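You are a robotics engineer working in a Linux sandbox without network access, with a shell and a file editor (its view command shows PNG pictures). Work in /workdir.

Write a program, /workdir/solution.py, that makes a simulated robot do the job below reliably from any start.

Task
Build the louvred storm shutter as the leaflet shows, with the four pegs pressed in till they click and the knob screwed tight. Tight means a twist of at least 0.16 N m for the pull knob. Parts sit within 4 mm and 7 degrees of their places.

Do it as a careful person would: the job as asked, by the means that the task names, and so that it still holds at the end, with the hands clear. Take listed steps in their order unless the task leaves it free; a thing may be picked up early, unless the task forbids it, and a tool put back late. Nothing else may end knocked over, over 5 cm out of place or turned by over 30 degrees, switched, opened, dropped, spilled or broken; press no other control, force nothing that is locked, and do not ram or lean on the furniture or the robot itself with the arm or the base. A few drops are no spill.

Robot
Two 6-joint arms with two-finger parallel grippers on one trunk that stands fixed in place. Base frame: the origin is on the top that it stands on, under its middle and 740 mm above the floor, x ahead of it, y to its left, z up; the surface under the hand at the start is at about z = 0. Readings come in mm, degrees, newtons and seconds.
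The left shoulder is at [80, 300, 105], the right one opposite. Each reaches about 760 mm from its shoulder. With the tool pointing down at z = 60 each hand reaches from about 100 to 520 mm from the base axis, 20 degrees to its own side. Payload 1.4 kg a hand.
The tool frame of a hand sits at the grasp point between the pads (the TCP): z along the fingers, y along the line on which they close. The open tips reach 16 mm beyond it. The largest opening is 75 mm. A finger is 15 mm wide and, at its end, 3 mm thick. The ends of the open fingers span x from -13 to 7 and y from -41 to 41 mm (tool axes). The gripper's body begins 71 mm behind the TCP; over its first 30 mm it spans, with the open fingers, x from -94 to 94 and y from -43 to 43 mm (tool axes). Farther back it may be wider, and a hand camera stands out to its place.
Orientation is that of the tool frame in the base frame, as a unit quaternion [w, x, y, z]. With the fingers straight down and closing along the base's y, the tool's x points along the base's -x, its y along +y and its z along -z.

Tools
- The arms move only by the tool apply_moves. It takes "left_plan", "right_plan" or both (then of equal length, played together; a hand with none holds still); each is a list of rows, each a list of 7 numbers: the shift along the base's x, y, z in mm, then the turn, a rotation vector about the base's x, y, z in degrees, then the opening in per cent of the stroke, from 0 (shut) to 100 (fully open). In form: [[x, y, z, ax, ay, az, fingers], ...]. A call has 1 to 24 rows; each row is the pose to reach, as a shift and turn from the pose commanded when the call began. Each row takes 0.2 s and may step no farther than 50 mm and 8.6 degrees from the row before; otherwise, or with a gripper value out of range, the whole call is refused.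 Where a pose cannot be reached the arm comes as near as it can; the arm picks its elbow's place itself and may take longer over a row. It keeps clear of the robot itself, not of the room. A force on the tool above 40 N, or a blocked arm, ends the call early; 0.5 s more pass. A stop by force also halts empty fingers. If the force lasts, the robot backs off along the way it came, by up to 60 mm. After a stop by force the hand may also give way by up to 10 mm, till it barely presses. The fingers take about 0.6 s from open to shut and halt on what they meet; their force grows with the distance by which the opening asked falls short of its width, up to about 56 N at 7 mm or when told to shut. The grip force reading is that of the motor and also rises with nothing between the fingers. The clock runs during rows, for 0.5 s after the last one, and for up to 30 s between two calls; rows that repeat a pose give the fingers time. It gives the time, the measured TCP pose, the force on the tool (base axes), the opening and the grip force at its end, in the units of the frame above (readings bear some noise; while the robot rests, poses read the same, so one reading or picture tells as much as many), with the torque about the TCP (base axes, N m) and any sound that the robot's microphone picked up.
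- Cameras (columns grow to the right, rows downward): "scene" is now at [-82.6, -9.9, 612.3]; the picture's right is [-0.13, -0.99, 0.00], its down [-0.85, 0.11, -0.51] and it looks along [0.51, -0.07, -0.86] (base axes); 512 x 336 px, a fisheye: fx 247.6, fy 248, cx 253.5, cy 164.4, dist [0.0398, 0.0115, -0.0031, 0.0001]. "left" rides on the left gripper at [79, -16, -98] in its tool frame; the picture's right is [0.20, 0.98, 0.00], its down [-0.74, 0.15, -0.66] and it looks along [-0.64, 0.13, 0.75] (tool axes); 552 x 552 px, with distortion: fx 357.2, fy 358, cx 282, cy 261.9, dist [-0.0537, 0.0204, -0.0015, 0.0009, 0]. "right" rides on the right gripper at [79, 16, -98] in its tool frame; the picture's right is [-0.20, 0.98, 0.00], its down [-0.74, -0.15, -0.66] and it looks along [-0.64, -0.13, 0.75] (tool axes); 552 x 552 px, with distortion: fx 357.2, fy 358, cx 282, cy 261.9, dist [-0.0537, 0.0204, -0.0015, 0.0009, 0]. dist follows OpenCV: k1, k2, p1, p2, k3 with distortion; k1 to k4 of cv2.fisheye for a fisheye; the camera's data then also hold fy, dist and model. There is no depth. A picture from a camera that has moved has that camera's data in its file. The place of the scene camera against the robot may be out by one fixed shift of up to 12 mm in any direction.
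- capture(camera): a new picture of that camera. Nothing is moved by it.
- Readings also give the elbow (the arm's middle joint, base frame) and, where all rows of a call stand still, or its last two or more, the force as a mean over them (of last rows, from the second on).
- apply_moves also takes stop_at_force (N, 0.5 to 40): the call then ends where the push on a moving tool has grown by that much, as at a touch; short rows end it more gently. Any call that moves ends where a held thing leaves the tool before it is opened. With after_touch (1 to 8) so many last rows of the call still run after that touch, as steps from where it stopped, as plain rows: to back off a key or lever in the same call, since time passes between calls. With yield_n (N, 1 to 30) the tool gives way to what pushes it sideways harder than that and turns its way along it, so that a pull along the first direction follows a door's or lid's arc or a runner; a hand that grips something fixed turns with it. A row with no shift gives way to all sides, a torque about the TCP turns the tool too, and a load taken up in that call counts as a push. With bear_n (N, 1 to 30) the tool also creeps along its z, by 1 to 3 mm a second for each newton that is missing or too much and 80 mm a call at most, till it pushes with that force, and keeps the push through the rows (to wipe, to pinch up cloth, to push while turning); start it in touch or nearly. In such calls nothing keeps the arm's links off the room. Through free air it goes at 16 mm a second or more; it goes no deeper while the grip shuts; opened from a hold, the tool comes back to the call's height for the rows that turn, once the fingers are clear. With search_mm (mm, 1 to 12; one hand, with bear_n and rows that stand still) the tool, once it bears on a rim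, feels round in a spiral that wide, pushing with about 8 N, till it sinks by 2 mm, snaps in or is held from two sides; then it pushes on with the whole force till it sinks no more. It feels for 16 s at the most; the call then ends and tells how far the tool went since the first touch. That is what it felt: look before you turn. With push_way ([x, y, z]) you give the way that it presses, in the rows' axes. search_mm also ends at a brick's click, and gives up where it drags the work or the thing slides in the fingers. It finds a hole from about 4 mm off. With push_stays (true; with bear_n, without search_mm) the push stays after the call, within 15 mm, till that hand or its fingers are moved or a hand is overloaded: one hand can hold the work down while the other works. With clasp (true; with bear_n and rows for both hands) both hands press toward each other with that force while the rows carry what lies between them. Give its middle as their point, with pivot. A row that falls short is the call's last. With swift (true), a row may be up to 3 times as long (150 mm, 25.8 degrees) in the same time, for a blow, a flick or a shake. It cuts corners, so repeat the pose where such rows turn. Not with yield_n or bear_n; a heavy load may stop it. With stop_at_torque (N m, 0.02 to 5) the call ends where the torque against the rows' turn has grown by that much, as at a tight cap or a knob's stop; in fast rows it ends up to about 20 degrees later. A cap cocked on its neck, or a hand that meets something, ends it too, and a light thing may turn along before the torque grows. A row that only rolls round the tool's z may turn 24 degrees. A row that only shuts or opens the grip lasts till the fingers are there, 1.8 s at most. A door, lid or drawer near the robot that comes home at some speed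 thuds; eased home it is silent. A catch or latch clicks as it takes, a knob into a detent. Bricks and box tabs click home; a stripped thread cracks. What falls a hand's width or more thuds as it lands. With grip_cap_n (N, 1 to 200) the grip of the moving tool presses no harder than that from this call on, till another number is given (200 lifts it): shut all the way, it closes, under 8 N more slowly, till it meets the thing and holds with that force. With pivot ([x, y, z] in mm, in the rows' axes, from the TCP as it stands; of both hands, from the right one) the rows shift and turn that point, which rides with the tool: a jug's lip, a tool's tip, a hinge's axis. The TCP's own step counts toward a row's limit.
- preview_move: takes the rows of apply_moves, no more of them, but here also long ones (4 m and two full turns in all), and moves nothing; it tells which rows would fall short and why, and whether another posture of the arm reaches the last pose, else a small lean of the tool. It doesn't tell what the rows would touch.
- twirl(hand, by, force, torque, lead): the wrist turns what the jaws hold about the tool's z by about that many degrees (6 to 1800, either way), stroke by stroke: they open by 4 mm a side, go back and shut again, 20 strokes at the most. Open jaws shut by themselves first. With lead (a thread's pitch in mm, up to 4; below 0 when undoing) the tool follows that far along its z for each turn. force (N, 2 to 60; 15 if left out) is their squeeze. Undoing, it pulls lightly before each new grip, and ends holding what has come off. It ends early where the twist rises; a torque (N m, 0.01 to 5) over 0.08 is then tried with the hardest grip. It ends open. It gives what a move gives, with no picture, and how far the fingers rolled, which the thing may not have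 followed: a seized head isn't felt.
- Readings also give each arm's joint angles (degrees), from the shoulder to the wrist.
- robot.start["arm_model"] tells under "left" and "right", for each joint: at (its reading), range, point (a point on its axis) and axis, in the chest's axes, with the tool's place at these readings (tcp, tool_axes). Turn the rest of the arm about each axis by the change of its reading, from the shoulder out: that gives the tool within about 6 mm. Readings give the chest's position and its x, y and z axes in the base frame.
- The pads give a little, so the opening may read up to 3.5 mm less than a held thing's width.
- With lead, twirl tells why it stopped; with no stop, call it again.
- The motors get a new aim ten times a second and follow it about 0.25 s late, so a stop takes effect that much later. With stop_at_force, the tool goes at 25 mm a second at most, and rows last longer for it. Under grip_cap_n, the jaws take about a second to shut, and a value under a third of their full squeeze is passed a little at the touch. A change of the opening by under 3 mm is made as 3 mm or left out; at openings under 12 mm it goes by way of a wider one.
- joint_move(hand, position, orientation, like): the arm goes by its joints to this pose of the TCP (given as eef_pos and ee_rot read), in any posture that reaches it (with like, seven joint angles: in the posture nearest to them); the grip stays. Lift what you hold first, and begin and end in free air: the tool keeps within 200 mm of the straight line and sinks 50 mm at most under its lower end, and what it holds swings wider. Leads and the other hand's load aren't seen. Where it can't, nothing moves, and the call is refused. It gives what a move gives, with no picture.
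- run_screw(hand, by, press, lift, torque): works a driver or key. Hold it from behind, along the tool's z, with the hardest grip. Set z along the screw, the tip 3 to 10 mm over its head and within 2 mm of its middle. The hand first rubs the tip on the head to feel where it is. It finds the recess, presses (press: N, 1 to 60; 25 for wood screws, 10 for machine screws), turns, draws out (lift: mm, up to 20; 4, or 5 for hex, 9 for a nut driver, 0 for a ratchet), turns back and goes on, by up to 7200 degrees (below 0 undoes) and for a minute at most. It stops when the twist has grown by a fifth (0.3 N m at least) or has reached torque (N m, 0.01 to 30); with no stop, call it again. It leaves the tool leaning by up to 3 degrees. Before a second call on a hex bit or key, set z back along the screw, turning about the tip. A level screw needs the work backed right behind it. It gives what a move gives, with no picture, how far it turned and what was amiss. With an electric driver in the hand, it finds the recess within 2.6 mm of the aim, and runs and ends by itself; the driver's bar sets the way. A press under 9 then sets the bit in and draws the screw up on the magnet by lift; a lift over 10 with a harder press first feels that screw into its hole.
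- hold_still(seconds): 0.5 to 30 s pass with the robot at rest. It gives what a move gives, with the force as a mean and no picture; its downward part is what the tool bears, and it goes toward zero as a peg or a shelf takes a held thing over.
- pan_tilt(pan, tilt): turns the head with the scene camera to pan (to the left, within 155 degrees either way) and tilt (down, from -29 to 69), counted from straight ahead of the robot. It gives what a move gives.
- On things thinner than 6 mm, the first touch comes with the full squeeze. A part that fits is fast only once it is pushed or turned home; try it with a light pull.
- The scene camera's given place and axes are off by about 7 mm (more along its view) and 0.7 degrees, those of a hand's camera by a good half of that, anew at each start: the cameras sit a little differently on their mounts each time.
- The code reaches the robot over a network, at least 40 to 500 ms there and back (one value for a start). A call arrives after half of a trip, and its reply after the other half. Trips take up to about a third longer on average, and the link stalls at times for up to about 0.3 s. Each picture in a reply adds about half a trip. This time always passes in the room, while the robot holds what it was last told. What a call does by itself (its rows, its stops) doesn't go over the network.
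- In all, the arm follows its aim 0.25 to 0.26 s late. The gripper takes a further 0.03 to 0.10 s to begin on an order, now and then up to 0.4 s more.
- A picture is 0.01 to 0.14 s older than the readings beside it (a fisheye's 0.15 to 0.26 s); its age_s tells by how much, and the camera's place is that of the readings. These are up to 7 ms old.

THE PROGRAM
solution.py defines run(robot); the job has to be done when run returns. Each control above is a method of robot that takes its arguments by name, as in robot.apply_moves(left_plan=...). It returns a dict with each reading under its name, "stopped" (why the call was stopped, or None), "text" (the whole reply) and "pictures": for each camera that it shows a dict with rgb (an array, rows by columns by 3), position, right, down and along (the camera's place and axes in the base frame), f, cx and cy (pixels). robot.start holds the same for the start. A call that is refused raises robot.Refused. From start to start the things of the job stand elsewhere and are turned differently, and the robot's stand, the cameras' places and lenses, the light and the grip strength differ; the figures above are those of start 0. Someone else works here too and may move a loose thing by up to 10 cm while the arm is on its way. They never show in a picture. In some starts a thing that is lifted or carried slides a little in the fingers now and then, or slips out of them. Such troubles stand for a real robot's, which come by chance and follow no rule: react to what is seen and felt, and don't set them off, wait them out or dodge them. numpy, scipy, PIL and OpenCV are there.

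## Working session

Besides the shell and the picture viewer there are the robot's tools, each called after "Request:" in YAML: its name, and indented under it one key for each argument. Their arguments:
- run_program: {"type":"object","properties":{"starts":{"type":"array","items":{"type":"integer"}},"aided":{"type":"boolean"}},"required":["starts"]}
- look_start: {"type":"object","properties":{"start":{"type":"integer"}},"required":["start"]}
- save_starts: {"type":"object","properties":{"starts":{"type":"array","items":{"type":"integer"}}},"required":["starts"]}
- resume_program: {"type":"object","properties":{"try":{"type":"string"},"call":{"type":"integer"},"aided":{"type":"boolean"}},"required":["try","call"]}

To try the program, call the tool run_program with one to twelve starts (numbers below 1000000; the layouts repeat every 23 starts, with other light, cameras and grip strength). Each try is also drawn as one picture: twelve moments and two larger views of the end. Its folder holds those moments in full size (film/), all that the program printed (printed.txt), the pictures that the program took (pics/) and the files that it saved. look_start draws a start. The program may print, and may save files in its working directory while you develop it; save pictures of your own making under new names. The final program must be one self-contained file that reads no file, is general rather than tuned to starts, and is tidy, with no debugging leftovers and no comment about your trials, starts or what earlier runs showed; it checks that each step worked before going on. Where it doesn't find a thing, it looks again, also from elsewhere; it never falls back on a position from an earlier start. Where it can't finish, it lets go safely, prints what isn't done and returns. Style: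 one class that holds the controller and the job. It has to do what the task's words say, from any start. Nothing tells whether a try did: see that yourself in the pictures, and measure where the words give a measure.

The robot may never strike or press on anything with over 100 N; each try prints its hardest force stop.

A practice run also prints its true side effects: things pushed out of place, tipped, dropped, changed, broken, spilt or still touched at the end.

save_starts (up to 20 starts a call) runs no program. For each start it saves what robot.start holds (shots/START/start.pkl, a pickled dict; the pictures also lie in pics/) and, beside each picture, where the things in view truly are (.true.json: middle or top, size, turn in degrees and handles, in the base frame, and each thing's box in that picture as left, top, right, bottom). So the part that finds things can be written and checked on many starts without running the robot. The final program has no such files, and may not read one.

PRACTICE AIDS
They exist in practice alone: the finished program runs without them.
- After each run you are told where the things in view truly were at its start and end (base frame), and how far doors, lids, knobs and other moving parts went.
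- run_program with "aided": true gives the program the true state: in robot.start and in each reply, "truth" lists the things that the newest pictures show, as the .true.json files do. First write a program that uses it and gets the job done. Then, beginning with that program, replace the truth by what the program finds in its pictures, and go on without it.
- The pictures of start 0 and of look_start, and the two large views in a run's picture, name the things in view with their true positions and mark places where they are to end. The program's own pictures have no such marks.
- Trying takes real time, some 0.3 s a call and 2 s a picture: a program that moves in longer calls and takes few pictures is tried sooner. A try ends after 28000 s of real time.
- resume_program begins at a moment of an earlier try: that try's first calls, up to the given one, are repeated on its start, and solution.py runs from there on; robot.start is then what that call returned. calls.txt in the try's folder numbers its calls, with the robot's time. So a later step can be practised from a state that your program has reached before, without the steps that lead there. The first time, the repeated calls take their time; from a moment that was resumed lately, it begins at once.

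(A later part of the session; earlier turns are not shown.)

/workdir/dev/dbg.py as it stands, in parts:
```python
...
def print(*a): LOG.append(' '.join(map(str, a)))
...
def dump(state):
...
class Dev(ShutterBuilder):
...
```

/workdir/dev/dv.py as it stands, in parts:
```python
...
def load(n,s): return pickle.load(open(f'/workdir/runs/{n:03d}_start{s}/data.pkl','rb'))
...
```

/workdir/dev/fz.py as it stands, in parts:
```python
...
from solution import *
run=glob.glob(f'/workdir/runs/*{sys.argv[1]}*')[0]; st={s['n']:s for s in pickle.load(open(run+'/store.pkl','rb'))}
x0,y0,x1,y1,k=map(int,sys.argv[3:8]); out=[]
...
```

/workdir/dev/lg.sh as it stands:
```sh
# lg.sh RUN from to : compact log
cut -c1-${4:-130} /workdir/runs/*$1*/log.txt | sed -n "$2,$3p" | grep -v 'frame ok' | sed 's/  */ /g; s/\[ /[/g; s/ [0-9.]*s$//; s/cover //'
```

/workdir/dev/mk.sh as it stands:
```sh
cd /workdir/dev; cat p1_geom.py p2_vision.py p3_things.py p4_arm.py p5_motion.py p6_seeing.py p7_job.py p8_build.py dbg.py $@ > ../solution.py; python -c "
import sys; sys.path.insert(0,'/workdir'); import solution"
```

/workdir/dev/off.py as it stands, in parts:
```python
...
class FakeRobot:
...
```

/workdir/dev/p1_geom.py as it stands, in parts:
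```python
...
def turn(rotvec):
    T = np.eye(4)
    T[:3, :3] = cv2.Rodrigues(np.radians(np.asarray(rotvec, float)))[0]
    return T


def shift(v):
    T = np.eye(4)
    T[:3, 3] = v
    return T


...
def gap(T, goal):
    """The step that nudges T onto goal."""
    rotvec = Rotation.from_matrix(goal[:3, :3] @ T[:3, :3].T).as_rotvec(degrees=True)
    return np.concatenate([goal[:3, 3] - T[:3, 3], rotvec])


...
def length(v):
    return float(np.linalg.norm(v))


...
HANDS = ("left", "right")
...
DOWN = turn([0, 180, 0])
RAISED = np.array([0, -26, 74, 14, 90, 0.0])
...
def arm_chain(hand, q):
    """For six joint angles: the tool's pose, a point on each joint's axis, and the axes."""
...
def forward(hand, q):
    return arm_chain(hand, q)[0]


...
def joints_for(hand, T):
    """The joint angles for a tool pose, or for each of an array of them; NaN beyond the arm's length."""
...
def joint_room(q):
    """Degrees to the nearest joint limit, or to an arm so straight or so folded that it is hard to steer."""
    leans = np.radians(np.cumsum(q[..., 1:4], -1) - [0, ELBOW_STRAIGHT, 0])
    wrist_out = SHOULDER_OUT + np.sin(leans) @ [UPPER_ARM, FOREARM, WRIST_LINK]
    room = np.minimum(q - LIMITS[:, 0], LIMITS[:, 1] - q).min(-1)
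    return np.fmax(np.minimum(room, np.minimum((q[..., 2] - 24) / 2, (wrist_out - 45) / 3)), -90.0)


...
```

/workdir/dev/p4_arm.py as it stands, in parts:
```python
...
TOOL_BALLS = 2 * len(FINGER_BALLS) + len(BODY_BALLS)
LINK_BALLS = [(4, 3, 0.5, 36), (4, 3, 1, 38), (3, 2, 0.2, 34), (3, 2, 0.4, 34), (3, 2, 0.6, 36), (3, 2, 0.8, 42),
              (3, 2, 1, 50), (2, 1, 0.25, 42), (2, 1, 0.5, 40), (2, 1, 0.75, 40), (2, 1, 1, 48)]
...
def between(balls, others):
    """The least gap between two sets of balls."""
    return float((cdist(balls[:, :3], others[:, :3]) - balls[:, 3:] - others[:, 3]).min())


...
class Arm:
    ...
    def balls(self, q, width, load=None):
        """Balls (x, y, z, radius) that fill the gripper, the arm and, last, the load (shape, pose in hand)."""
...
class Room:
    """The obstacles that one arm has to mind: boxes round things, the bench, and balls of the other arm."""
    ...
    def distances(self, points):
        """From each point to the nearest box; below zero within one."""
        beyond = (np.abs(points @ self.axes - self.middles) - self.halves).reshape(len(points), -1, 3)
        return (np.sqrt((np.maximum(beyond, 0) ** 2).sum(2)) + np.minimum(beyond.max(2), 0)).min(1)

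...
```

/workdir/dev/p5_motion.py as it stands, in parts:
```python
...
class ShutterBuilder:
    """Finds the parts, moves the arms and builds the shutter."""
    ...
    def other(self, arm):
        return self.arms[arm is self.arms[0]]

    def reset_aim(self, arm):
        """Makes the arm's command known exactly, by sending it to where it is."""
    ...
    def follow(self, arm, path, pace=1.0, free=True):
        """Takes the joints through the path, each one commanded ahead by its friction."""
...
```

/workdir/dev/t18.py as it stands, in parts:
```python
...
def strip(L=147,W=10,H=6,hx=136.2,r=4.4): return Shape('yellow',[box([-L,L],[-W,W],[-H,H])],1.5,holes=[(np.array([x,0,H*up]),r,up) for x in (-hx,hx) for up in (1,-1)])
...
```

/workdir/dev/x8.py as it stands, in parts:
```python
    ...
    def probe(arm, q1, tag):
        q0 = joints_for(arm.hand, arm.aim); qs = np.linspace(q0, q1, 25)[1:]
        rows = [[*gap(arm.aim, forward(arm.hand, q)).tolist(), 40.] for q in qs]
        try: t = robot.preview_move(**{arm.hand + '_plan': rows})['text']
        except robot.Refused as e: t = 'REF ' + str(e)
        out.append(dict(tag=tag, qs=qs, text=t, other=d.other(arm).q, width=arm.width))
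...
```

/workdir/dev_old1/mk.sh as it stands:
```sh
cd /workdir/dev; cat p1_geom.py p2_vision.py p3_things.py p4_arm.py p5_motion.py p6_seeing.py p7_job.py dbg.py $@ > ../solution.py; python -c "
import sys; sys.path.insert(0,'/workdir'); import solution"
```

Request:
run_program:
  starts: [0,1,6,11,13,18,22,10]

```text
start 0: the program ran to its end; ended at 1447 s after 737 calls; force stops 1, the hardest at 40 N; side effects: none; picture: runs/031_start0/film.png
truly, at the start (base frame, mm): louvre slat middle [305.0, 366.0, 29.0], turned -96.0 degrees; louvre slat middle [302.0, 335.0, 29.0], turned -96.0 degrees; louvre slat middle [299.0, 304.0, 29.0], turned -96.0 degrees; louvre slat middle [295.0, 273.0, 29.0], turned -96.0 degrees; louvre slat middle [292.0, 242.0, 29.0], turned -96.0 degrees; louvre slat middle [289.0, 211.0, 29.0], turned -96.0 degrees; louvre slat middle [286.0, 181.0, 29.0], turned -96.0 degrees; cover strip middle [295.0, -289.0, 20.0], turned 1.0 degrees; cover strip middle [296.0, -343.0, 20.0], turned 1.0 degrees; shutter peg middle [480.0, -382.0, 8.0], turned 97.0 degrees; shutter peg middle [29.0, -166.0, 8.0], turned -167.0 degrees; shutter peg middle [143.0, -530.0, 8.0], turned 126.0 degrees; shutter peg middle [502.0, -162.0, 8.0], turned 72.0 degrees; pull knob middle [543.0, -330.0, 14.0], turned -124.0 degrees; slat holder middle [295.0, 273.0, 11.0], turned -96.0 degrees; bead rest middle [295.0, -316.0, 7.0], turned -89.0 degrees
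truly, at the end (base frame, mm): louvre slat middle [312.0, -128.0, 23.0], turned -90.0 degrees; louvre slat middle [312.0, -94.0, 23.0], turned -90.0 degrees; louvre slat middle [312.0, -60.0, 23.0], turned -90.0 degrees; louvre slat middle [311.0, -26.0, 23.0], turned -90.0 degrees; louvre slat middle [312.0, 8.0, 23.0], turned -90.0 degrees; louvre slat middle [312.0, 42.0, 23.0], turned -90.0 degrees; cover strip middle [225.0, -61.0, 48.0], turned 91.0 degrees; cover strip middle [402.0, -61.0, 48.0], turned 90.0 degrees; shutter peg middle [29.0, -166.0, 8.0], turned -167.0 degrees; pull knob middle [543.0, -330.0, 14.0], turned -124.0 degrees; slat holder middle [295.0, 273.0, 11.0], turned -96.0 degrees; shutter frame middle [312.0, -60.0, 30.0], turned -90.0 degrees; bead rest middle [295.0, -316.0, 7.0], turned -89.0 degrees; peg block middle [293.0, -445.0, 11.0], turned -90.0 degrees
 play
    try: return super().play(arm, aims, **o)
                ~~~~~~~~~~~~^^^^^^^^^^^^^^^^
  File "solution.py", line 886, in play
    raise Setback(f"the {arm.hand} arm was stopped: {reply['stopped'] or 'out of reach'}")
<run_path>.Setback: the right arm was stopped: out of reach

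END t 1446.5

start 1: the program ran to its end; ended at 819 s after 390 calls; force stops 0; side effects: none; picture: runs/031_start1/film.png
truly, at the start (base frame, mm): louvre slat middle [252.0, 67.0, 29.0], turned -124.0 degrees; louvre slat middle [235.0, 41.0, 29.0], turned -124.0 degrees; louvre slat middle [218.0, 15.0, 29.0], turned -124.0 degrees; louvre slat middle [200.0, -10.0, 29.0], turned -124.0 degrees; louvre slat middle [183.0, -36.0, 29.0], turned -124.0 degrees; louvre slat middle [166.0, -62.0, 29.0], turned -124.0 degrees; louvre slat middle [148.0, -87.0, 29.0], turned -124.0 degrees; cover strip middle [320.0, -596.0, 20.0], turned -1.0 degrees; cover strip middle [320.0, -650.0, 20.0], turned -1.0 degrees; shutter peg middle [126.0, -512.0, 8.0], turned 44.0 degrees; shutter peg middle [126.0, -740.0, 8.0], turned -171.0 degrees; shutter peg middle [673.0, -615.0, 8.0], turned -38.0 degrees; shutter peg middle [217.0, -848.0, 8.0], turned -97.0 degrees; pull knob middle [407.0, -836.0, 14.0], turned -120.0 degrees; shutter frame middle [313.0, -360.0, 30.0], turned -90.0 degrees; leaflet middle [631.0, -238.0, 133.0], turned -85.0 degrees
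truly, at the end (base frame, mm): louvre slat middle [312.0, -461.0, 23.0], turned -90.0 degrees; louvre slat middle [312.0, -427.0, 23.0], turned 90.0 degrees; louvre slat middle [312.0, -393.0, 23.0], turned 90.0 degrees; louvre slat middle [313.0, -359.0, 23.0], turned 90.0 degrees; louvre slat middle [312.0, -325.0, 23.0], turned 90.0 degrees; louvre slat middle [312.0, -291.0, 23.0], turned 90.0 degrees; louvre slat middle [313.0, -257.0, 23.0], turned 90.0 degrees; cover strip middle [400.0, -360.0, 48.0], turned -91.0 degrees; cover strip middle [227.0, -359.0, 48.0], turned -91.0 degrees; shutter peg middle [126.0, -512.0, 8.0], turned 44.0 degrees; shutter peg middle [40.0, -751.0, 8.0], turned -43.0 degrees; shutter peg middle [673.0, -615.0, 8.0], turned -38.0 degrees; shutter peg middle [402.0, -224.0, 48.0], turned -151.0 degrees; pull knob middle [407.0, -836.0, 14.0], turned -120.0 degrees; shutter frame middle [313.0, -360.0, 30.0], turned -90.0 degrees; leaflet middle [631.0, -238.0, 133.0], turned -85.0 degrees
 chain = super().best_plan(parts, seat)
                                            ~~~~~~~~~~~~~~~~~^^^^^^^^^^^^^
  File "solution.py", line 1479, in best_plan
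    raise Setback(f"no hand can bring a {seat.kind.name} to its seat")
<run_path>.Setback: no hand can bring a peg to its seat

END t 819.1

start 6: the program ran to its end; ended at 781 s after 364 calls; force stops 0; side effects: none; picture: runs/031_start6/film.png
truly, at the start (base frame, mm): louvre slat middle [442.0, 194.0, 29.0], turned -90.0 degrees; louvre slat middle [442.0, 163.0, 29.0], turned -90.0 degrees; louvre slat middle [442.0, 132.0, 29.0], turned -90.0 degrees; louvre slat middle [442.0, 101.0, 29.0], turned -90.0 degrees; louvre slat middle [442.0, 70.0, 29.0], turned -90.0 degrees; louvre slat middle [441.0, 39.0, 29.0], turned -90.0 degrees; louvre slat middle [441.0, 8.0, 29.0], turned -90.0 degrees; cover strip middle [224.0, -760.0, 6.0], turned -22.0 degrees; cover strip middle [134.0, -517.0, 14.0], turned -171.0 degrees; shutter peg middle [143.0, -607.0, 8.0], turned 151.0 degrees; shutter peg middle [91.0, -436.0, 8.0], turned -93.0 degrees; shutter peg middle [500.0, -369.0, 8.0], turned -94.0 degrees; pull knob middle [642.0, -637.0, 14.0], turned 15.0 degrees; shutter frame middle [313.0, -260.0, 30.0], turned -90.0 degrees; slat holder middle [442.0, 101.0, 11.0], turned -90.0 degrees; bead rest middle [338.0, -535.0, 7.0], turned -90.0 degrees
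truly, at the end (base frame, mm): louvre slat middle [312.0, -361.0, 23.0], turned -90.0 degrees; louvre slat middle [312.0, -327.0, 23.0], turned -90.0 degrees; louvre slat middle [312.0, -293.0, 23.0], turned -90.0 degrees; louvre slat middle [314.0, -259.0, 23.0], turned -90.0 degrees; louvre slat middle [313.0, -225.0, 23.0], turned -90.0 degrees; louvre slat middle [314.0, -191.0, 23.0], turned -90.0 degrees; louvre slat middle [313.0, -157.0, 23.0], turned -90.0 degrees; cover strip middle [225.0, -260.0, 48.0], turned 90.0 degrees; cover strip middle [400.0, -260.0, 48.0], turned 90.0 degrees; shutter peg middle [504.0, -623.0, 8.0], turned 142.0 degrees; shutter peg middle [143.0, -607.0, 8.0], turned 151.0 degrees; shutter peg middle [91.0, -436.0, 8.0], turned -93.0 degrees; shutter peg middle [500.0, -369.0, 8.0], turned -94.0 degrees; bead rest middle [338.0, -535.0, 7.0], turned -90.0 degrees; shutter frame middle [313.0, -260.0, 30.0], turned -90.0 degrees; leaflet middle [686.0, -279.0, 133.0], turned -85.0 degrees
 chain = super().best_plan(parts, seat)
                                            ~~~~~~~~~~~~~~~~~^^^^^^^^^^^^^
  File "solution.py", line 1479, in best_plan
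    raise Setback(f"no hand can bring a {seat.kind.name} to its seat")
<run_path>.Setback: no hand can bring a peg to its seat

END t 780.9

start 11: the program ran to its end; ended at 576 s after 286 calls; force stops 0; side effects: none; picture: runs/031_start11/film.png
truly, at the start (base frame, mm): louvre slat middle [390.0, 93.0, 29.0], turned -119.0 degrees; louvre slat middle [376.0, 66.0, 29.0], turned -119.0 degrees; louvre slat middle [361.0, 39.0, 29.0], turned -119.0 degrees; louvre slat middle [346.0, 12.0, 29.0], turned -119.0 degrees; louvre slat middle [331.0, -15.0, 29.0], turned -119.0 degrees; louvre slat middle [316.0, -43.0, 29.0], turned -119.0 degrees; louvre slat middle [301.0, -70.0, 29.0], turned -119.0 degrees; cover strip middle [168.0, -630.0, 18.0], turned 176.0 degrees; cover strip middle [552.0, -689.0, 6.0], turned -159.0 degrees; shutter peg middle [265.0, -767.0, 8.0], turned 89.0 degrees; shutter peg middle [50.0, -449.0, 8.0], turned -56.0 degrees; shutter peg middle [74.0, -495.0, 8.0], turned -159.0 degrees; shutter peg middle [432.0, -788.0, 8.0], turned -12.0 degrees; pull knob middle [50.0, -763.0, 14.0], turned -23.0 degrees; shutter frame middle [263.0, -310.0, 30.0], turned -90.0 degrees; leaflet middle [643.0, -294.0, 133.0], turned -97.0 degrees
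truly, at the end (base frame, mm): louvre slat middle [262.0, -412.0, 23.0], turned -90.0 degrees; louvre slat middle [262.0, -377.0, 23.0], turned -90.0 degrees; louvre slat middle [262.0, -343.0, 23.0], turned -90.0 degrees; louvre slat middle [262.0, -309.0, 23.0], turned -90.0 degrees; louvre slat middle [262.0, -275.0, 23.0], turned -90.0 degrees; louvre slat middle [263.0, -241.0, 23.0], turned -90.0 degrees; louvre slat middle [263.0, -207.0, 23.0], turned -90.0 degrees; cover strip middle [349.0, -309.0, 48.0], turned 90.0 degrees; cover strip middle [552.0, -689.0, 6.0], turned -159.0 degrees; shutter peg middle [50.0, -449.0, 8.0], turned -56.0 degrees; shutter peg middle [74.0, -495.0, 8.0], turned -159.0 degrees; pull knob middle [50.0, -763.0, 14.0], turned -23.0 degrees; shutter frame middle [263.0, -310.0, 30.0], turned -90.0 degrees; slat holder middle [346.0, 12.0, 11.0], turned -119.0 degrees; leaflet middle [643.0, -294.0, 133.0], turned -97.0 degrees; bead rest middle [288.0, -585.0, 7.0], turned -90.0 degrees
 super().best_plan(parts, seat)
                                            ~~~~~~~~~~~~~~~~~^^^^^^^^^^^^^
  File "solution.py", line 1479, in best_plan
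    raise Setback(f"no hand can bring a {seat.kind.name} to its seat")
<run_path>.Setback: no hand can bring a cover strip to its seat

END t 575.9

start 13: the program ran to its end; ended at 106 s after 37 calls; force stops 0; side effects: none; picture: runs/031_start13/film.png
truly, at the start (base frame, mm): louvre slat middle [237.0, 293.0, 29.0], turned -89.0 degrees; louvre slat middle [237.0, 262.0, 29.0], turned -89.0 degrees; louvre slat middle [238.0, 231.0, 29.0], turned -89.0 degrees; louvre slat middle [239.0, 200.0, 29.0], turned -89.0 degrees; louvre slat middle [239.0, 169.0, 29.0], turned -89.0 degrees; louvre slat middle [240.0, 138.0, 29.0], turned -89.0 degrees; louvre slat middle [240.0, 107.0, 29.0], turned -89.0 degrees; cover strip middle [291.0, -418.0, 20.0], turned -4.0 degrees; cover strip middle [310.0, -675.0, 6.0], turned 17.0 degrees; shutter peg middle [80.0, -427.0, 8.0], turned 153.0 degrees; shutter peg middle [489.0, -188.0, 8.0], turned -23.0 degrees; shutter peg middle [506.0, -298.0, 8.0], turned 54.0 degrees; pull knob middle [473.0, -363.0, 14.0], turned -109.0 degrees; shutter frame middle [313.0, -160.0, 30.0], turned -90.0 degrees; slat holder middle [239.0, 200.0, 11.0], turned -89.0 degrees; bead rest middle [289.0, -445.0, 7.0], turned -94.0 degrees
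truly, at the end (base frame, mm): louvre slat middle [237.0, 293.0, 29.0], turned -89.0 degrees; louvre slat middle [237.0, 262.0, 29.0], turned -89.0 degrees; louvre slat middle [238.0, 231.0, 29.0], turned -89.0 degrees; louvre slat middle [239.0, 200.0, 29.0], turned -89.0 degrees; louvre slat middle [239.0, 169.0, 29.0], turned -89.0 degrees; louvre slat middle [240.0, 138.0, 29.0], turned -89.0 degrees; louvre slat middle [240.0, 107.0, 29.0], turned -89.0 degrees; cover strip middle [291.0, -418.0, 20.0], turned -4.0 degrees; cover strip middle [310.0, -675.0, 6.0], turned 17.0 degrees; shutter peg middle [80.0, -427.0, 8.0], turned 153.0 degrees; pull knob middle [473.0, -363.0, 14.0], turned -109.0 degrees; slat holder middle [239.0, 200.0, 11.0], turned -89.0 degrees; shutter frame middle [313.0, -160.0, 30.0], turned -90.0 degrees
n play
    try: return super().play(arm, aims, **o)
                ~~~~~~~~~~~~^^^^^^^^^^^^^^^^
  File "solution.py", line 886, in play
    raise Setback(f"the {arm.hand} arm was stopped: {reply['stopped'] or 'out of reach'}")
<run_path>.Setback: the right arm was stopped: out of reach

END t 106.4

start 18: the program ran to its end; ended at 340 s after 141 calls; force stops 0; side effects: none; picture: runs/031_start18/film.png
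truly, at the start (base frame, mm): louvre slat middle [215.0, 189.0, 29.0], turned -90.0 degrees; louvre slat middle [215.0, 158.0, 29.0], turned -90.0 degrees; louvre slat middle [215.0, 127.0, 29.0], turned -90.0 degrees; louvre slat middle [215.0, 96.0, 29.0], turned -90.0 degrees; louvre slat middle [215.0, 65.0, 29.0], turned -90.0 degrees; louvre slat middle [215.0, 34.0, 29.0], turned -90.0 degrees; louvre slat middle [215.0, 3.0, 29.0], turned -90.0 degrees; cover strip middle [320.0, -477.0, 14.0], turned 179.0 degrees; cover strip middle [590.0, -597.0, 6.0], turned 84.0 degrees; shutter peg middle [184.0, -574.0, 8.0], turned 123.0 degrees; shutter peg middle [331.0, -720.0, 8.0], turned -140.0 degrees; shutter peg middle [227.0, -736.0, 8.0], turned 34.0 degrees; shutter peg middle [484.0, -425.0, 8.0], turned 58.0 degrees; pull knob middle [51.0, -536.0, 14.0], turned 81.0 degrees; shutter frame middle [313.0, -260.0, 30.0], turned -90.0 degrees; bead rest middle [360.0, -536.0, 7.0], turned -85.0 degrees
truly, at the end (base frame, mm): louvre slat middle [215.0, 189.0, 29.0], turned -90.0 degrees; louvre slat middle [215.0, 158.0, 29.0], turned -90.0 degrees; louvre slat middle [215.0, 127.0, 29.0], turned -90.0 degrees; louvre slat middle [312.0, -226.0, 23.0], turned -90.0 degrees; louvre slat middle [312.0, -192.0, 23.0], turned -90.0 degrees; louvre slat middle [313.0, -158.0, 23.0], turned -90.0 degrees; cover strip middle [320.0, -477.0, 14.0], turned 179.0 degrees; cover strip middle [590.0, -597.0, 6.0], turned 84.0 degrees; shutter peg middle [184.0, -574.0, 8.0], turned 123.0 degrees; shutter peg middle [331.0, -720.0, 8.0], turned -140.0 degrees; shutter peg middle [227.0, -736.0, 8.0], turned 34.0 degrees; pull knob middle [51.0, -536.0,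 14.0], turned 81.0 degrees; slat holder middle [215.0, 96.0, 11.0], turned -90.0 degrees; shutter frame middle [313.0, -260.0, 30.0], turned -90.0 degrees
each_for
    self.travel(arm, arm.joints(T @ shift(-60 * Z)), together)
    ~~~~~~~~~~~^^^^^^^^^^^^^^^^^^^^^^^^^^^^^^^^^^^^^^^^^^^^^^^
  File "solution.py", line 990, in travel
    raise Setback(f"the {arm.hand} arm finds no free way")
<run_path>.Setback: the right arm finds no free way

END t 340.3

start 22: the program ran to its end; ended at 922 s after 418 calls; force stops 0; side effects: shutter bead0 is still touched; picture: runs/031_start22/film.png
truly, at the start (base frame, mm): louvre slat middle [347.0, 382.0, 29.0], turned -65.0 degrees; louvre slat middle [360.0, 354.0, 29.0], turned -65.0 degrees; louvre slat middle [373.0, 325.0, 29.0], turned -65.0 degrees; louvre slat middle [386.0, 297.0, 29.0], turned -65.0 degrees; louvre slat middle [399.0, 269.0, 29.0], turned -65.0 degrees; louvre slat middle [412.0, 241.0, 29.0], turned -65.0 degrees; louvre slat middle [425.0, 213.0, 29.0], turned -65.0 degrees; cover strip middle [298.0, -281.0, 18.0], turned 173.0 degrees; cover strip middle [338.0, -362.0, 20.0], turned 0.0 degrees; shutter peg middle [424.0, -569.0, 8.0], turned -175.0 degrees; shutter peg middle [555.0, -390.0, 8.0], turned -141.0 degrees; pull knob middle [614.0, -411.0, 14.0], turned -43.0 degrees; slat holder middle [386.0, 297.0, 11.0], turned -65.0 degrees; peg block middle [293.0, -445.0, 11.0], turned -90.0 degrees; bead rest middle [338.0, -335.0, 7.0], turned -90.0 degrees; shutter frame middle [313.0, -60.0, 30.0], turned -90.0 degrees
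truly, at the end (base frame, mm): louvre slat middle [311.0, -162.0, 23.0], turned -90.0 degrees; louvre slat middle [311.0, -128.0, 23.0], turned -90.0 degrees; louvre slat middle [312.0, -94.0, 23.0], turned -90.0 degrees; louvre slat middle [312.0, -60.0, 23.0], turned -90.0 degrees; louvre slat middle [311.0, -26.0, 23.0], turned -90.0 degrees; louvre slat middle [312.0, 8.0, 23.0], turned -90.0 degrees; louvre slat middle [311.0, 42.0, 23.0], turned -90.0 degrees; cover strip middle [384.0, 31.0, 192.0], turned -93.0 degrees; cover strip middle [402.0, -61.0, 48.0], turned 90.0 degrees; shutter peg middle [602.0, -311.0, 8.0], turned -14.0 degrees; shutter peg middle [555.0, -390.0, 8.0], turned -141.0 degrees; pull knob middle [614.0, -411.0, 14.0], turned -43.0 degrees; shutter frame middle [312.0, -60.0, 30.0], turned -90.0 degrees; slat holder middle [386.0, 297.0, 11.0], turned -65.0 degrees; leaflet middle [703.0, -20.0, 133.0], turned -96.0 degrees; bead rest middle [338.0, -336.0, 7.0], turned -90.0 degrees
"solution.py", line 1551, in hand_over
    self.close_on(taker, part, taken)
    ~~~~~~~~~~~~~^^^^^^^^^^^^^^^^^^^^
  File "solution.py", line 1490, in close_on
    raise Setback(f"the {arm.hand} hand missed the {part.shape.name}")
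<run_path>.Setback: the left hand missed the cover strip

END t 921.8

start 10: the program ran to its end; ended at 482 s after 252 calls; force stops 0; side effects: shutter slat0 is still touched; picture: runs/031_start10/film.png
truly, at the start (base frame, mm): louvre slat middle [270.0, 699.0, 29.0], turned -100.0 degrees; louvre slat middle [264.0, 668.0, 29.0], turned -100.0 degrees; louvre slat middle [259.0, 638.0, 29.0], turned -100.0 degrees; louvre slat middle [254.0, 607.0, 29.0], turned -100.0 degrees; louvre slat middle [249.0, 577.0, 29.0], turned -100.0 degrees; louvre slat middle [244.0, 546.0, 29.0], turned -100.0 degrees; louvre slat middle [238.0, 516.0, 29.0], turned -100.0 degrees; cover strip middle [124.0, 20.0, 6.0], turned 85.0 degrees; cover strip middle [462.0, -118.0, 14.0], turned -81.0 degrees; shutter peg middle [293.0, -225.0, 8.0], turned 139.0 degrees; shutter peg middle [175.0, -244.0, 8.0], turned -105.0 degrees; shutter peg middle [200.0, -25.0, 8.0], turned -167.0 degrees; shutter peg middle [474.0, 116.0, 8.0], turned -156.0 degrees; pull knob middle [655.0, -6.0, 14.0], turned 124.0 degrees; shutter frame middle [313.0, 240.0, 30.0], turned -90.0 degrees; peg block middle [293.0, -145.0, 11.0], turned -90.0 degrees
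truly, at the end (base frame, mm): louvre slat middle [311.0, 89.0, 84.0], turned -90.0 degrees; louvre slat middle [311.0, 172.0, 23.0], turned -90.0 degrees; louvre slat middle [311.0, 206.0, 23.0], turned -90.0 degrees; louvre slat middle [311.0, 240.0, 23.0], turned -90.0 degrees; louvre slat middle [311.0, 274.0, 23.0], turned -90.0 degrees; louvre slat middle [313.0, 308.0, 23.0], turned -90.0 degrees; cover strip middle [124.0, 20.0, 6.0], turned 85.0 degrees; cover strip middle [462.0, -118.0, 14.0], turned -81.0 degrees; shutter peg middle [293.0, -225.0, 8.0], turned 139.0 degrees; shutter peg middle [175.0, -244.0, 8.0], turned -105.0 degrees; pull knob middle [655.0, -6.0, 14.0], turned 124.0 degrees; bead rest middle [338.0, -35.0, 7.0], turned -90.0 degrees; shutter frame middle [312.0, 240.0, 30.0], turned -90.0 degrees; peg block middle [293.0, -145.0, 11.0], turned -90.0 degrees
ght
    self.see_load(arm, picture)
    ~~~~~~~~~~~~~^^^^^^^^^^^^^^
  File "solution.py", line 1132, in see_load
    raise Setback(f"the {arm.hand} camera does not make out the {arm.load.shape.name} in the hand")
<run_path>.Setback: the left camera does not make out the slat in the hand

END t 481.6
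```

```bash
cd /workdir/dev; cat > sm.py <<'E'
# sm.py RUN : one line per try with seats and setbacks
import sys,glob,re
for d in sorted(glob.glob(f'/workdir/runs/*{sys.argv[1]}*')):
    o=[]; last=None
    for i,l in enumerate(open(d+'/log.txt'),1):
        m=re.match(r'(slat|cover strip|peg|knob) ?(\d?) t(\d+)',l)
        if m: cur=m[1].split()[-1][:3]+m[2]; t=m[3]
        elif l.startswith('SETBACK'):
            txt=l[8:].strip().replace('the ','').replace('camera does not make out','cam no').replace('cover ',''); tag=cur if 'cur' in dir() else 'prep'
            o.append(f'{tag if tag!=last else ""}[{i}] {txt}'); last=tag
        elif l.startswith(('END','NOT')): o.append(l.strip())
    if 'cur' in dir(): del cur
    print(d.split('/')[-1],'; '.join(o))
E
python sm.py 031
```

```text
031_start0 str2[253] strip is not where it was; peg2[395] right arm was stopped: stopped in row 3 (right hand): force on tool passed its limit at 40 N (readings are from after stop); commanded pose is now measured one; peg3[566] peg is not in its seat; [572] peg is not where it was; [583] left arm was stopped: out of reach; [591] right arm was stopped: out of reach; END t 1446.5
031_start1 peg1[245] peg is not where it was; [253] peg is not where it was; peg2[302] no hand can bring a peg to its seat; [304] no hand can bring a peg to its seat; [306] no hand can bring a peg to its seat; [308] no hand can bring a peg to its seat; END t 819.1
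031_start10 sla7[179] left cam no slat in hand; [191] left cam no slat in hand; [203] left cam no slat in hand; [215] left cam no slat in hand; END t 481.6
031_start11 str2[218] no hand can bring a strip to its seat; [220] no hand can bring a strip to its seat; [222] no hand can bring a strip to its seat; [224] no hand can bring a strip to its seat; END t 575.9
031_start13 sla1[17] right arm was stopped: out of reach; [21] right arm was stopped: out of reach; [25] right arm was stopped: out of reach; [29] right arm was stopped: out of reach; END t 106.4
031_start18 sla5[109] right arm was stopped: out of reach; [114] right arm finds no free way; [119] right arm finds no free way; [124] right arm finds no free way; END t 340.3
031_start22 sla4[97] slat is not where it was; str1[218] strip is not where it was; [228] strip is not where it was; str2[266] right cam no strip in hand; [271] right cam no strip in hand; [276] right cam no strip in hand; [284] left hand missed strip; END t 921.8
031_start6 sla4[102] right cam no slat in hand; peg1[269] no hand can bring a peg to its seat; [271] no hand can bring a peg to its seat; [273] no hand can bring a peg to its seat; [275] no hand can bring a peg to its seat; END t 780.9
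```

```bash
cd /workdir/dev; sh lg.sh 031_start13 8 22; grep -h "out of reach" /workdir/runs/031_start{13,18,0}/moves.txt | cut -c1-330; echo; sh lg.sh 031_start18 103 116; echo; sh lg.sh 031_start10 166 192
```

```text
slat 1 t84 call29
 look_at [240. 198. 40.] rack of slats
 #8 l rack of slats ok n778 0.96/0.9 x1 d [-1.3 0.4 0.6 -0.2 -0.1 0.1]
 look_at [239. 105. 29.] slat
 #9 l slat ok n212 0.93/0.8 x1 d [-0.6 0.3 0.9 -1.1 0.4 -0.2]
 plan @[239. 106.]>R3>@[311. -68.] t92
 TEXT 98.8 ['right hand out of reach, approached as far as the arm can: row 21 (row 21: the arm would meet the other arm; short 
SETBACK the right arm was stopped: out of reach
slat 1 t99 call34
 plan @[239. 106.]>R3>@[311. -68.] t99
 TEXT 100.1 ['right hand out of reach, approached as far as the arm can: row 2 (row 2: the arm would meet the other arm; short b
SETBACK the right arm was stopped: out of reach
slat 1 t100 call35
t98.8 r rows39 q[77.2 -4.3 92.2 81.6 77.6 -0.3] lead[ -1.9  39.1 -30.3  -3.3  30.2  73.1] p[ 74.3 -52.1 193.9] F[-1.1, -4.7, -4.9] w23.8 right hand out of reach, approached as far as the arm can: row 21 (row 21: the arm would meet the other arm; short by 9.0 mm and 4.0 degrees)
t100.1 r rows21 q[77.2 -4.2 92.1 81.6 78.6  0.7] lead[ -1.4  39.1 -30.2  -1.   29.2  72.2] p[ 78.1 -51.7 193.6] F[-1.1, -4.0, -4.2] w23.8 right hand out of reach, approached as far as the arm can: row 2 (row 2: the arm would meet the other arm; short by 6.0 mm and 2.0 degrees)
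t101.4 r rows18 q[77.2 -4.2 92.  81.6 78.9  0.8] lead[ -1.   39.1 -30.1  -0.9  28.9  72.1] p[ 78.9 -51.6 193.9] F[-1.5, -4.4, -3.5] w23.8 right hand out of reach, approached as far as the arm can: row 2 (row 2: the arm would meet the other arm; short by 10.0 mm and 3.0 degrees)
t106.4 r rows26 q[76.7 -6.6 92.6 69.6 98.  32.7] lead[ -1.4  41.5 -30.7  11.1   9.8  40.2] p[123.4  -8.5 207.5] F[-0.8, -4.5, -5.2] w23.8 right hand out of reach, approached as far as the arm can: row 15 (row 15: the arm would meet the other arm; short by 10.0 mm and 3.0 degrees)
t340.3 r rows25 q[70.8 38.1 54.7 82.8 95.6 67.5] lead[ 4.1  2.9 -1.8  0.8  3.1  4.8] p[185.1 129.2 113. ] F[-2.8, -10.0, -3.6] w24.0 right hand out of reach, approached as far as the arm can: row 22 (row 22: the arm would meet the other arm; short by 12.0 mm and 1.0 degrees)
t1428.6 l rows5 q[76.2 42.9 71.1 67.9 56.3 87.5] lead[ 1.  -2.3  5.2 -8.1 -1.8  2.3] p[  41.3 -163.    51.9] F[4.2, -7.3, 2.4] w58.9 left hand out of reach, approached as far as the arm can: row 4 (row 4: the arm would meet the robot's body; short by 9.0 mm and 0.0 degrees) stops so far: 1, the hardest at 40 N
t1444.3 r rows5 q[ 64.  -16.3 134.6  74.4  78.8  49.7] lead[  3.5   1.9   8.  -10.9  -1.6   3.1] p[  42.  -172.4   74.1] F[0.5, -0.7, 1.5] w59.4 right hand out of reach, approached as far as the arm can: row 1 (row 1: the arm would meet the robot's body; short by 5.0 mm and 1.0 degrees) stops so far: 1, the hardest at 40 N

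slat 5 t329 call138
 look_at [217. 140. 27.] slat
 #37 l frame NO n4 0.33/0.2 x2 d [0.7 0.8 -0.8 0.1 0. 0.1]
 #37 l slat ok n159 1.00/1.0 x1 d [0.2 2.2 -2.3 1.2 0. -0.2]
 plan @[218. 142.]>R4>@[319. -287.] t334
 TEXT 340.3 ['right hand out of reach, approached as far as the arm can: row 22 (row 22: the arm would meet the other arm; short
SETBACK the right arm was stopped: out of reach
slat 5 t340 call141
 plan @[218. 142.]>R4>@[319. -287.] t340
 route r t340 [75. 39. 54. 83. 98. 71.] None
 route r t340 [75. 39. 54. 83. 98. 71.] None
SETBACK the right arm finds no free way
slat 5 t340 call141
 plan @[218. 142.]>R4>@[319. -287.] t340

 #57 l slat ok n201 0.94/0.9 x1 d [0.7 -0.1 1.5 -0. -0.3 0.1]
 #58 l slat* NO n31 0.22/0.2 x13 d [-1.4 0.1 -0.6 0. 0.6 -0.1]
 #58 l slat* ok n108 0.94/0.9 x4 d [-4.4 0.9 -16.2 2.4 14.3 -0.1]
 plan @[261. 693.]>Lh>@[312. 125.] t414
 #59 l slat* ok n106 0.93/0.9 x1 d [0. 0.3 -0.1 -0. 0.1 0.2]
 miss 3.8 [-0.19 1.9 -1.79 0.17 -0.62 -0.34]
 lowered [-0.91 -1.14 -0.43 0.3 0.26 -0.5 ]
 lowered [4.8 1.66 0.54 0.2 -0.66 0.14]
 lowered [4.08 -0.66 3.55 0.74 -1.47 -0.75]
 lowered [1.16 -0.87 1.41 0.71 -0.33 -0.26]
 #60 l slat* NO n20 0.83/0.8 x5 d [-0.3 0.4 -0.5 0. 0.4 0.3]
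 #60 l slat* NO n22 0.79/0.8 x17 d [0.9 0.4 -1. -0.2 0.8 0.2]
SETBACK the left camera does not make out the slat in the hand
slat 7 t440 call225
 plan @[313. 81.]>Lh>@[312. 125.] t440
 #61 l slat* ok n107 0.95/0.9 x1 d [0.1 -0. 0.1 -0. -0. -0. ]
 miss 5.0 [1.62 2.01 -2.34 0.14 -0.53 -0.72]
 lowered [-0.3 -1.8 1.43 0.04 -0.05 -0.53]
 lowered [4.31 1.54 0.02 0.1 -0.66 0.07]
 lowered [4.05 -0.69 3.05 0.82 -1.41 -0.81]
 lowered [1.11 -0.86 1.28 0.33 -0.15 -0.29]
 #62 l slat* NO n22 0.85/0.9 x5 d [-0.4 0.5 -0.6 0. 0.4 0.3]
 #62 l slat* NO n23 0.88/0.9 x17 d [1.1 0.4 -1.1 -0.3 0.9 0.3]
SETBACK the left camera does not make out the slat in the hand
slat 7 t454 call234
```

```bash
cd /workdir/dev; cat > t25.py <<'E'
from off import *
import re
for f in sorted(glob.glob('/workdir/runs/0[23]*/moves.txt')):
    b=ShutterBuilder(FakeRobot(RAISED)); Q={}; W={}
    for l in open(f):
        m=re.match(r't([\d.]+) (\w) rows\d+ q\[(.*?)\].* w([\d.]+)',l)
        if not m: continue
        Q[m[2]]=np.array(m[3].split(),float); W[m[2]]=float(m[4])
        if 'would meet' in l and len(Q)==2:
            a=b.arms[m[2]=='r']; o=b.other(a); A=a.balls(Q[m[2]],W[m[2]]); k=o.hand[0]; B=o.balls(Q[k],W[k])
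            D=cdist(A[:,:3],B[:,:3])-A[:,3:]-B[:,3]; i,j=np.unravel_index(D.argmin(),D.shape)
            r=Room(a,b.things); d=r.distances(A[:-2,:3])-A[:-2,3]
            print(f[14:26],m[1],m[2],re.search('meet (.*?);',l)[1],Q[m[2]].round(),'other',Q[k].round(),'gap',D.min().round(),i-TOOL_BALLS,A[i,:3].round(),j-TOOL_BALLS,B[j,:3].round(),'trunk',d.min().round(),d.argmin()-TOOL_BALLS)
E
python t25.py; grep -h -i "preview" -r /workdir/dev/*.py | head -5
```

```text
030_start7/m 205.7 r the other arm [ 73.  37.  53.  72. 126.  67.] other [-21. -18. 123.  71.  50.  36.] gap 52.0 -5 [204. 129. 288.] -1 [192. 237. 284.] trunk 48.0 5
031_start0/m 1428.6 l the robot's body [76. 43. 71. 68. 56. 88.] other [ -0. -40. 115.  65.  90.  -0.] gap 47.0 -20 [  85. -192.  110.] 10 [  80. -300.  105.] trunk 33.0 6
031_start0/m 1444.3 r the robot's body [ 64. -16. 135.  74.  79.  50.] other [  0. -39. 112.  68.  88.  -0.] gap 338.0 1 [ 143. -129.  295.] -20 [216. 253. 274.] trunk 37.0 -29
031_start13/ 98.8 r the other arm [77. -4. 92. 82. 78. -0.] other [ 67. -26. 112.  75. 105. -33.] gap 65.0 -43 [ 90.  21. 272.] -7 [123. 101. 270.] trunk 13.0 -46
031_start13/ 100.1 r the other arm [77. -4. 92. 82. 79.  1.] other [ 67. -26. 112.  75. 105. -33.] gap 63.0 -43 [ 92.  21. 271.] -7 [123. 101. 270.] trunk 14.0 -13
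031_start13/ 101.4 r the other arm [77. -4. 92. 82. 79.  1.] other [ 67. -26. 112.  75. 105. -33.] gap 63.0 -43 [ 93.  21. 271.] -7 [123. 101. 270.] trunk 15.0 -13
031_start13/ 106.4 r the other arm [77. -7. 93. 70. 98. 33.] other [ 67. -26. 112.  75. 105. -33.] gap 35.0 -42 [156.  42. 300.] -9 [174.  95. 292.] trunk 13.0 -1
031_start18/ 340.3 r the other arm [71. 38. 55. 83. 96. 68.] other [ 52. -48. 124.  80.  96.  95.] gap 3.0 -13 [183. 142. 206.] -30 [167. 156. 202.] trunk 56.0 6
        try: t = robot.preview_move(**{arm.hand + '_plan': rows})['text']
```

```bash
cd /workdir/dev; cat > x13.py <<'E'
def _b(s):
    for a in s.arms: s.reset_aim(a); a.errors *= 0
    for a in s.arms: s.follow(a, [a.q - [0, 20, 0, 0, 0, 0], RAISED])
    L, R = s.arms; rnd = np.random.default_rng(0); out = []
    room = Room(R, s.things)
    def gaps(q, w):
        A = R.balls(q, w); e = TOOL_BALLS + len(LINK_BALLS); B = L.balls(L.q, L.width)
        return np.array([between(A, B), (room.distances(A[:-2, :3]) - A[:-2, 3]).min(), between(A[:TOOL_BALLS], A[e - 3:e])])
    for lq, lw in (([0, -40, 115, 65, 90, 0], 75), ([67, -26, 112, 75, 105, -33], 75), ([50, 10, 90, 50, 60, 60], 20), ([60, 0, 120, -20, 120, -90], 20), ([55, 15, 80, 70, 90, 100], 50), ([-70, -40, 115, 65, 90, 0], 75)):
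        L.opening = lw; s.follow(L, [np.array(lq, float)])
        for which in [0] * 45 + [1] * 18 + [2] * 10:
            for _ in range(4000):
                q = rnd.uniform([-60, -60, 40, -60, 20, -110], [140, 70, 170, 85, 160, 110]); T = forward('right', q)
                if joint_room(q) < 5 or T[2, 3] < 5 or T[2, 2] > 0.2: continue
                g = gaps(q, R.width)
                if g[which] < -5 and g[which] == g.min(): break
            else: continue
            path = np.linspace(R.q, q, 60); G = np.array([gaps(x, R.width) for x in path]); k = np.argmax((G < [130, 90, 70]).any(1))
            qs = np.vstack([np.linspace(R.q, path[k], 5)[1:], np.linspace(path[k], q, 21)[1:]])
            try: t = s.robot.preview_move(right_plan=[[*gap(R.aim, forward('right', x)).tolist(), 100] for x in qs])['text']
            except s.robot.Refused as e: t = 'REFUSED ' + str(e)
            out.append((L.q, L.width, qs, t))
    pickle.dump(out, open('probe.pkl', 'wb'))
Dev.build = _b
E
sh mk.sh x13.py
```

```text
(no output)
```

Request:
run_program:
  starts: [13]

```text
start 13: the program ran to its end; ended at 153 s after 454 calls; force stops 0; side effects: none; picture: runs/032_start13/film.png
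truly, at the start (base frame, mm): louvre slat middle [237.0, 293.0, 29.0], turned -89.0 degrees; louvre slat middle [237.0, 262.0, 29.0], turned -89.0 degrees; louvre slat middle [238.0, 231.0, 29.0], turned -89.0 degrees; louvre slat middle [239.0, 200.0, 29.0], turned -89.0 degrees; louvre slat middle [239.0, 169.0, 29.0], turned -89.0 degrees; louvre slat middle [240.0, 138.0, 29.0], turned -89.0 degrees; louvre slat middle [240.0, 107.0, 29.0], turned -89.0 degrees; cover strip middle [291.0, -418.0, 20.0], turned -4.0 degrees; cover strip middle [310.0, -675.0, 6.0], turned 17.0 degrees; shutter peg middle [80.0, -427.0, 8.0], turned 153.0 degrees; shutter peg middle [489.0, -188.0, 8.0], turned -23.0 degrees; shutter peg middle [506.0, -298.0, 8.0], turned 54.0 degrees; pull knob middle [473.0, -363.0, 14.0], turned -109.0 degrees; shutter frame middle [313.0, -160.0, 30.0], turned -90.0 degrees; slat holder middle [239.0, 200.0, 11.0], turned -89.0 degrees; bead rest middle [289.0, -445.0, 7.0], turned -94.0 degrees
truly, at the end (base frame, mm): louvre slat middle [237.0, 293.0, 29.0], turned -89.0 degrees; louvre slat middle [237.0, 262.0, 29.0], turned -89.0 degrees; louvre slat middle [238.0, 231.0, 29.0], turned -89.0 degrees; louvre slat middle [239.0, 200.0, 29.0], turned -89.0 degrees; louvre slat middle [239.0, 169.0, 29.0], turned -89.0 degrees; louvre slat middle [240.0, 138.0, 29.0], turned -89.0 degrees; louvre slat middle [240.0, 107.0, 29.0], turned -89.0 degrees; cover strip middle [291.0, -418.0, 20.0], turned -4.0 degrees; cover strip middle [310.0, -675.0, 6.0], turned 17.0 degrees; shutter peg middle [622.0, -477.0, 8.0], turned -133.0 degrees; shutter peg middle [489.0, -188.0, 8.0], turned -23.0 degrees; shutter peg middle [506.0, -298.0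, 8.0], turned 54.0 degrees; pull knob middle [473.0, -363.0, 14.0], turned -109.0 degrees; slat holder middle [239.0, 200.0, 11.0], turned -89.0 degrees
END t 136.1
```

```bash
cd /workdir/dev; cat > t26.py <<'E'
from off import *
import re,collections
D=pickle.load(open('/workdir/runs/032_start13/probe.pkl','rb'))
if __name__=='__main__':
    print(len(D)); print(D[0][3][:700]); print(collections.Counter(w for d in D for w in set(re.findall(r'(?:would meet|REFUSED) [a-z\' ]*',d[3]))))
E
python t26.py
```

```text
438
right hand would fall short: row 20, 21, 22, 23, 24 (row 20: the arm would meet the other arm; short by 15.0 mm and 0.0 degrees; no clear posture reaches the last pose from here)
Counter({'would meet the other arm': 306, "would meet the robot's body": 79})
```

```bash
cd /workdir/dev; cat > t27.py <<'E'
from t26 import *
b=ShutterBuilder(FakeRobot(RAISED)); L,R=b.arms
for a in b.arms: a.errors*=0
S=[]
for lq,lw,qs,t in D:
    m=re.search(r'\(row (\d+): (.*?); short by ([\d.]+) mm and ([\d.]+)',t)
    if not m: S.append((lq,lw,qs,len(qs),'none',0)); continue
    S.append((lq,lw,qs,int(m[1])-1,m[2],float(m[3])))
if __name__=='__main__':
    print(collections.Counter(s[4] for s in S))
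    room=Room(R,b.things); e=TOOL_BALLS+len(LINK_BALLS)
    def part(i): return 'finger' if i<52 and (i%26)<21 else 'rack' if i<52 else 'body' if i<61 else 'wrist' if i<64 else 'cam' if i<67 else 'link%d'%((i-67>1)+(i-67>6))
    for why in ('other arm',"robot's body"):
        G=collections.defaultdict(list)
        for lq,lw,qs,k,w,short in S:
            if why not in w or k<4: continue
            A=R.balls(qs[k],75)
            if why=='other arm':
                B=L.balls(lq,lw); M=cdist(A[:,:3],B[:,:3])-A[:,3:]-B[:,3]; i,j=np.unravel_index(M.argmin(),M.shape); G['-'.join(sorted((part(i),part(j))))].append(M.min())
            else:
                d=room.distances(A[:-2,:3])-A[:-2,3]; i=d.argmin(); G[part(i)+(' trunk' if abs(A[i,1])<200 else ' base')].append(d.min())
        print(why); [print('  ',k,len(v),np.percentile(v,[0,25,50,75,90,100]).round()) for k,v in sorted(G.items(),key=lambda x:-len(x[1]))]
    own=[between(R.balls(q,75)[:TOOL_BALLS],R.balls(q,75)[e-3:e]) for lq,lw,qs,k,w,s in S for q in qs[:k]]
    print('own least accepted',np.sort(own)[:10].round())
E
python t27.py
```

```text
Counter({'the arm would meet the other arm': 306, "the arm would meet the robot's body": 79, 'none': 51, 'joint 3 at its end (1 is at the shoulder)': 1, 'joint 6 at its end (1 is at the shoulder)': 1})
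other arm
   finger-wrist 30 [-42. -25.  -8.  16.  38.  62.]
   finger-link1 30 [-20.  -4.   5.  21.  33.  39.]
   cam-wrist 27 [-45. -21.   5.  44.  51.  55.]
   link0-rack 27 [ 3. 11. 15. 35. 43. 55.]
   finger-link0 23 [-8.  2.  7. 11. 42. 61.]
   cam-link1 21 [-24.  -4.   8.  16.  29.  50.]
   cam-link0 21 [-3.  6. 19. 40. 47. 58.]
   rack-wrist 19 [-46. -21.  -4.   3.  34.  54.]
   link1-rack 16 [-12.  -4.   4.  13.  23.  45.]
   body-cam 13 [-24. -11.  -2.  22.  38.  51.]
   link0-wrist 11 [-20.  -1.  16.  35.  60.  68.]
   body-finger 10 [-16. -12.   3.  11.  53.  54.]
   body-rack 9 [-25.  -9.   3.  16.  20.  32.]
   cam-rack 8 [-20.  -1.   7.  19.  25.  34.]
   cam-finger 7 [-11.  10.  41.  52.  54.  55.]
   cam-cam 7 [-15.  -6.   8.  18.  25.  28.]
   link0-link0 6 [ 4. 12. 26. 42. 46. 47.]
   body-link1 5 [-31.  -8.   1.   8.  39.  60.]
   link1-wrist 5 [-10.  18.  37.  52.  52.  53.]
   body-wrist 4 [-44.   4.  20.  29.  45.  55.]
   body-body 3 [-30. -28. -27. -26. -25. -24.]
   finger-rack 1 [15. 15. 15. 15. 15. 15.]
   rack-rack 1 [-6. -6. -6. -6. -6. -6.]
   body-link0 1 [-0. -0. -0. -0. -0. -0.]
   wrist-wrist 1 [66. 66. 66. 66. 66. 66.]
robot's body
   cam base 29 [-33.   8.  15.  40.  59.  68.]
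   finger base 15 [-24.  -2.  10.  37.  47.  55.]
   finger trunk 11 [-64. -61. -47. -35.  -8.  20.]
   rack base 6 [-17.  -5.   8.  18.  34.  47.]
   rack trunk 5 [-61. -57. -53.  31.  32.  33.]
   wrist base 3 [-1.  0.  1.  1.  2.  2.]
   link0 trunk 3 [-80. -67. -53. -23.  -5.   7.]
   cam trunk 2 [-48. -39. -29. -19. -13.  -9.]
   wrist trunk 2 [-84. -67. -50. -33. -23. -16.]
   body trunk 2 [-73. -70. -68. -65. -63. -62.]
   link1 base 1 [60. 60. 60. 60. 60. 60.]
own least accepted [-10.  -7.  -7.  -6.  -5.  -5.  -4.  -4.  -4.  -3.]
```

```bash
cd /workdir/dev; cat > t28.py <<'E'
from t27 import *
from scipy.optimize import least_squares
def boundary(qs,k,short):
    a,c=qs[k-1],qs[k]; step=length(forward('right',a)[:3,3]-forward('right',c)[:3,3]); return c+(a-c)*min(short/max(step,1),1.6)
B=[(lq,boundary(qs,k,sh)) for lq,lw,qs,k,w,sh in S if 'other arm' in w and k>=4]
OK=[(lq,qs[j]) for lq,lw,qs,k,w,sh in S for j in range(3,k-1,4)]
def chains(P): return [(np.array([arm_chain(h,p[i])[0] for p in P]),np.array([arm_chain(h,p[i])[1] for p in P])) for i,h in enumerate(HANDS)]
CB,CO=chains(B),chains(OK)
def balls(C,side,x):
    T,P=C; out=[]
    for (a,c),r in zip(((0,1),(1,2),(2,3),(3,4)),x[:4]):
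        for f in np.linspace(0,1,9 if a in(1,2) else 3): out.append(np.column_stack([P[:,a]+(P[:,c]-P[:,a])*f,np.full(len(P),r)]))
    for s in x[4:].reshape(-1,4): out.append(np.column_stack([T[:,:3,:3]@(s[:3]*[1,-side,1])+T[:,:3,3],np.full(len(P),s[3])]))
    return np.stack(out,1)
def dist(C,x,arg=False):
    A,Bb=balls(C[0],1,x),balls(C[1],-1,x); M=np.linalg.norm(A[:,:,None,:3]-Bb[:,None,:,:3],axis=3)-A[:,:,None,3]-Bb[:,None,:,3]
    return M.reshape(len(M),-1).min(1) if not arg else M
if __name__=='__main__':
    x0=np.array([50,45,40,40, -44,0,-130,45, -44,0,-85,45, -10,0,-30,30, 0,0,0,25, 80,15,-100,25, -80,0,-80,30.])
    r=least_squares(lambda x:np.concatenate([dist(CB,x),.5*np.minimum(dist(CO,x),0),.03*(x-x0)]),x0,loss='soft_l1',f_scale=5,max_nfev=25,diff_step=1e-2,x_scale=10)
    print(r.x[:4].round(),'\n',r.x[4:].reshape(-1,4).round()); print(np.percentile(dist(CB,r.x),[0,5,25,50,75,95,100]).round(),np.percentile(dist(CO,r.x),[0,1,5]).round())
E
time python t28.py
```

```text
[45. 21. 50. 26.] 
 [[ -48.    5. -192.   67.]
 [-214.  -79.  -71.  -31.]
 [  22.  -29.  -35.   23.]
 [ -13.   61.   -5.   21.]
 [  99.   42. -105.   13.]
 [-142.   39.  -88.    6.]]
[-52. -32.  -8.   1.  10.  25.  50.] [-43. -14.   1.]
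real	1m4.174s
user	0m53.815s
sys	0m7.775s
```

```bash
cd /workdir/dev; cat > x13.py <<'E'
def _b(s):
    import re
    for a in s.arms: s.reset_aim(a); a.errors *= 0
    for a in s.arms: s.follow(a, [a.q - [0, 20, 0, 0, 0, 0], RAISED])
    L, R = s.arms; out = []
    s.follow(L, [np.array([-70, -40, 115, 65, 90, 0.])]); s.follow(R, [np.array([0, 0, 100, 75, 90, 0.])])
    for az, z in ((0, 15), (90, 15), (-90, 15), (0, 70)):
      for pitch, side in ((0, 0), (20, 0), (40, 0), (-20, 0), (0, 30)) if z == 15 and az <= 0 else ((0, 0), (20, 0)):
        for roll in (-110, -90, -60, -30, 0, 30, 60, 90, 110):
            F = lambda r: shift([60, -300, 0]) @ turn(Z * az) @ shift([r, 0, z]) @ turn(Y * pitch) @ turn(X * side) @ DOWN @ turn(Z * roll)
            q = joints_for('right', F(250)); Ts = [forward('right', x) for x in np.linspace(R.q, q, 5)[1:]] + [F(r) for r in range(240, 40, -10)]
            try: t = s.robot.preview_move(right_plan=[[*gap(R.aim, T).tolist(), 40] for T in Ts])['text']
            except Exception as e: t = 'REFUSED ' + str(e)
            out.append((az, z, pitch, side, roll, Ts, t))
    pickle.dump(out, open('probe.pkl', 'wb'))
Dev.build = _b
E
sh mk.sh x13.py
```

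```text
(no output)
```

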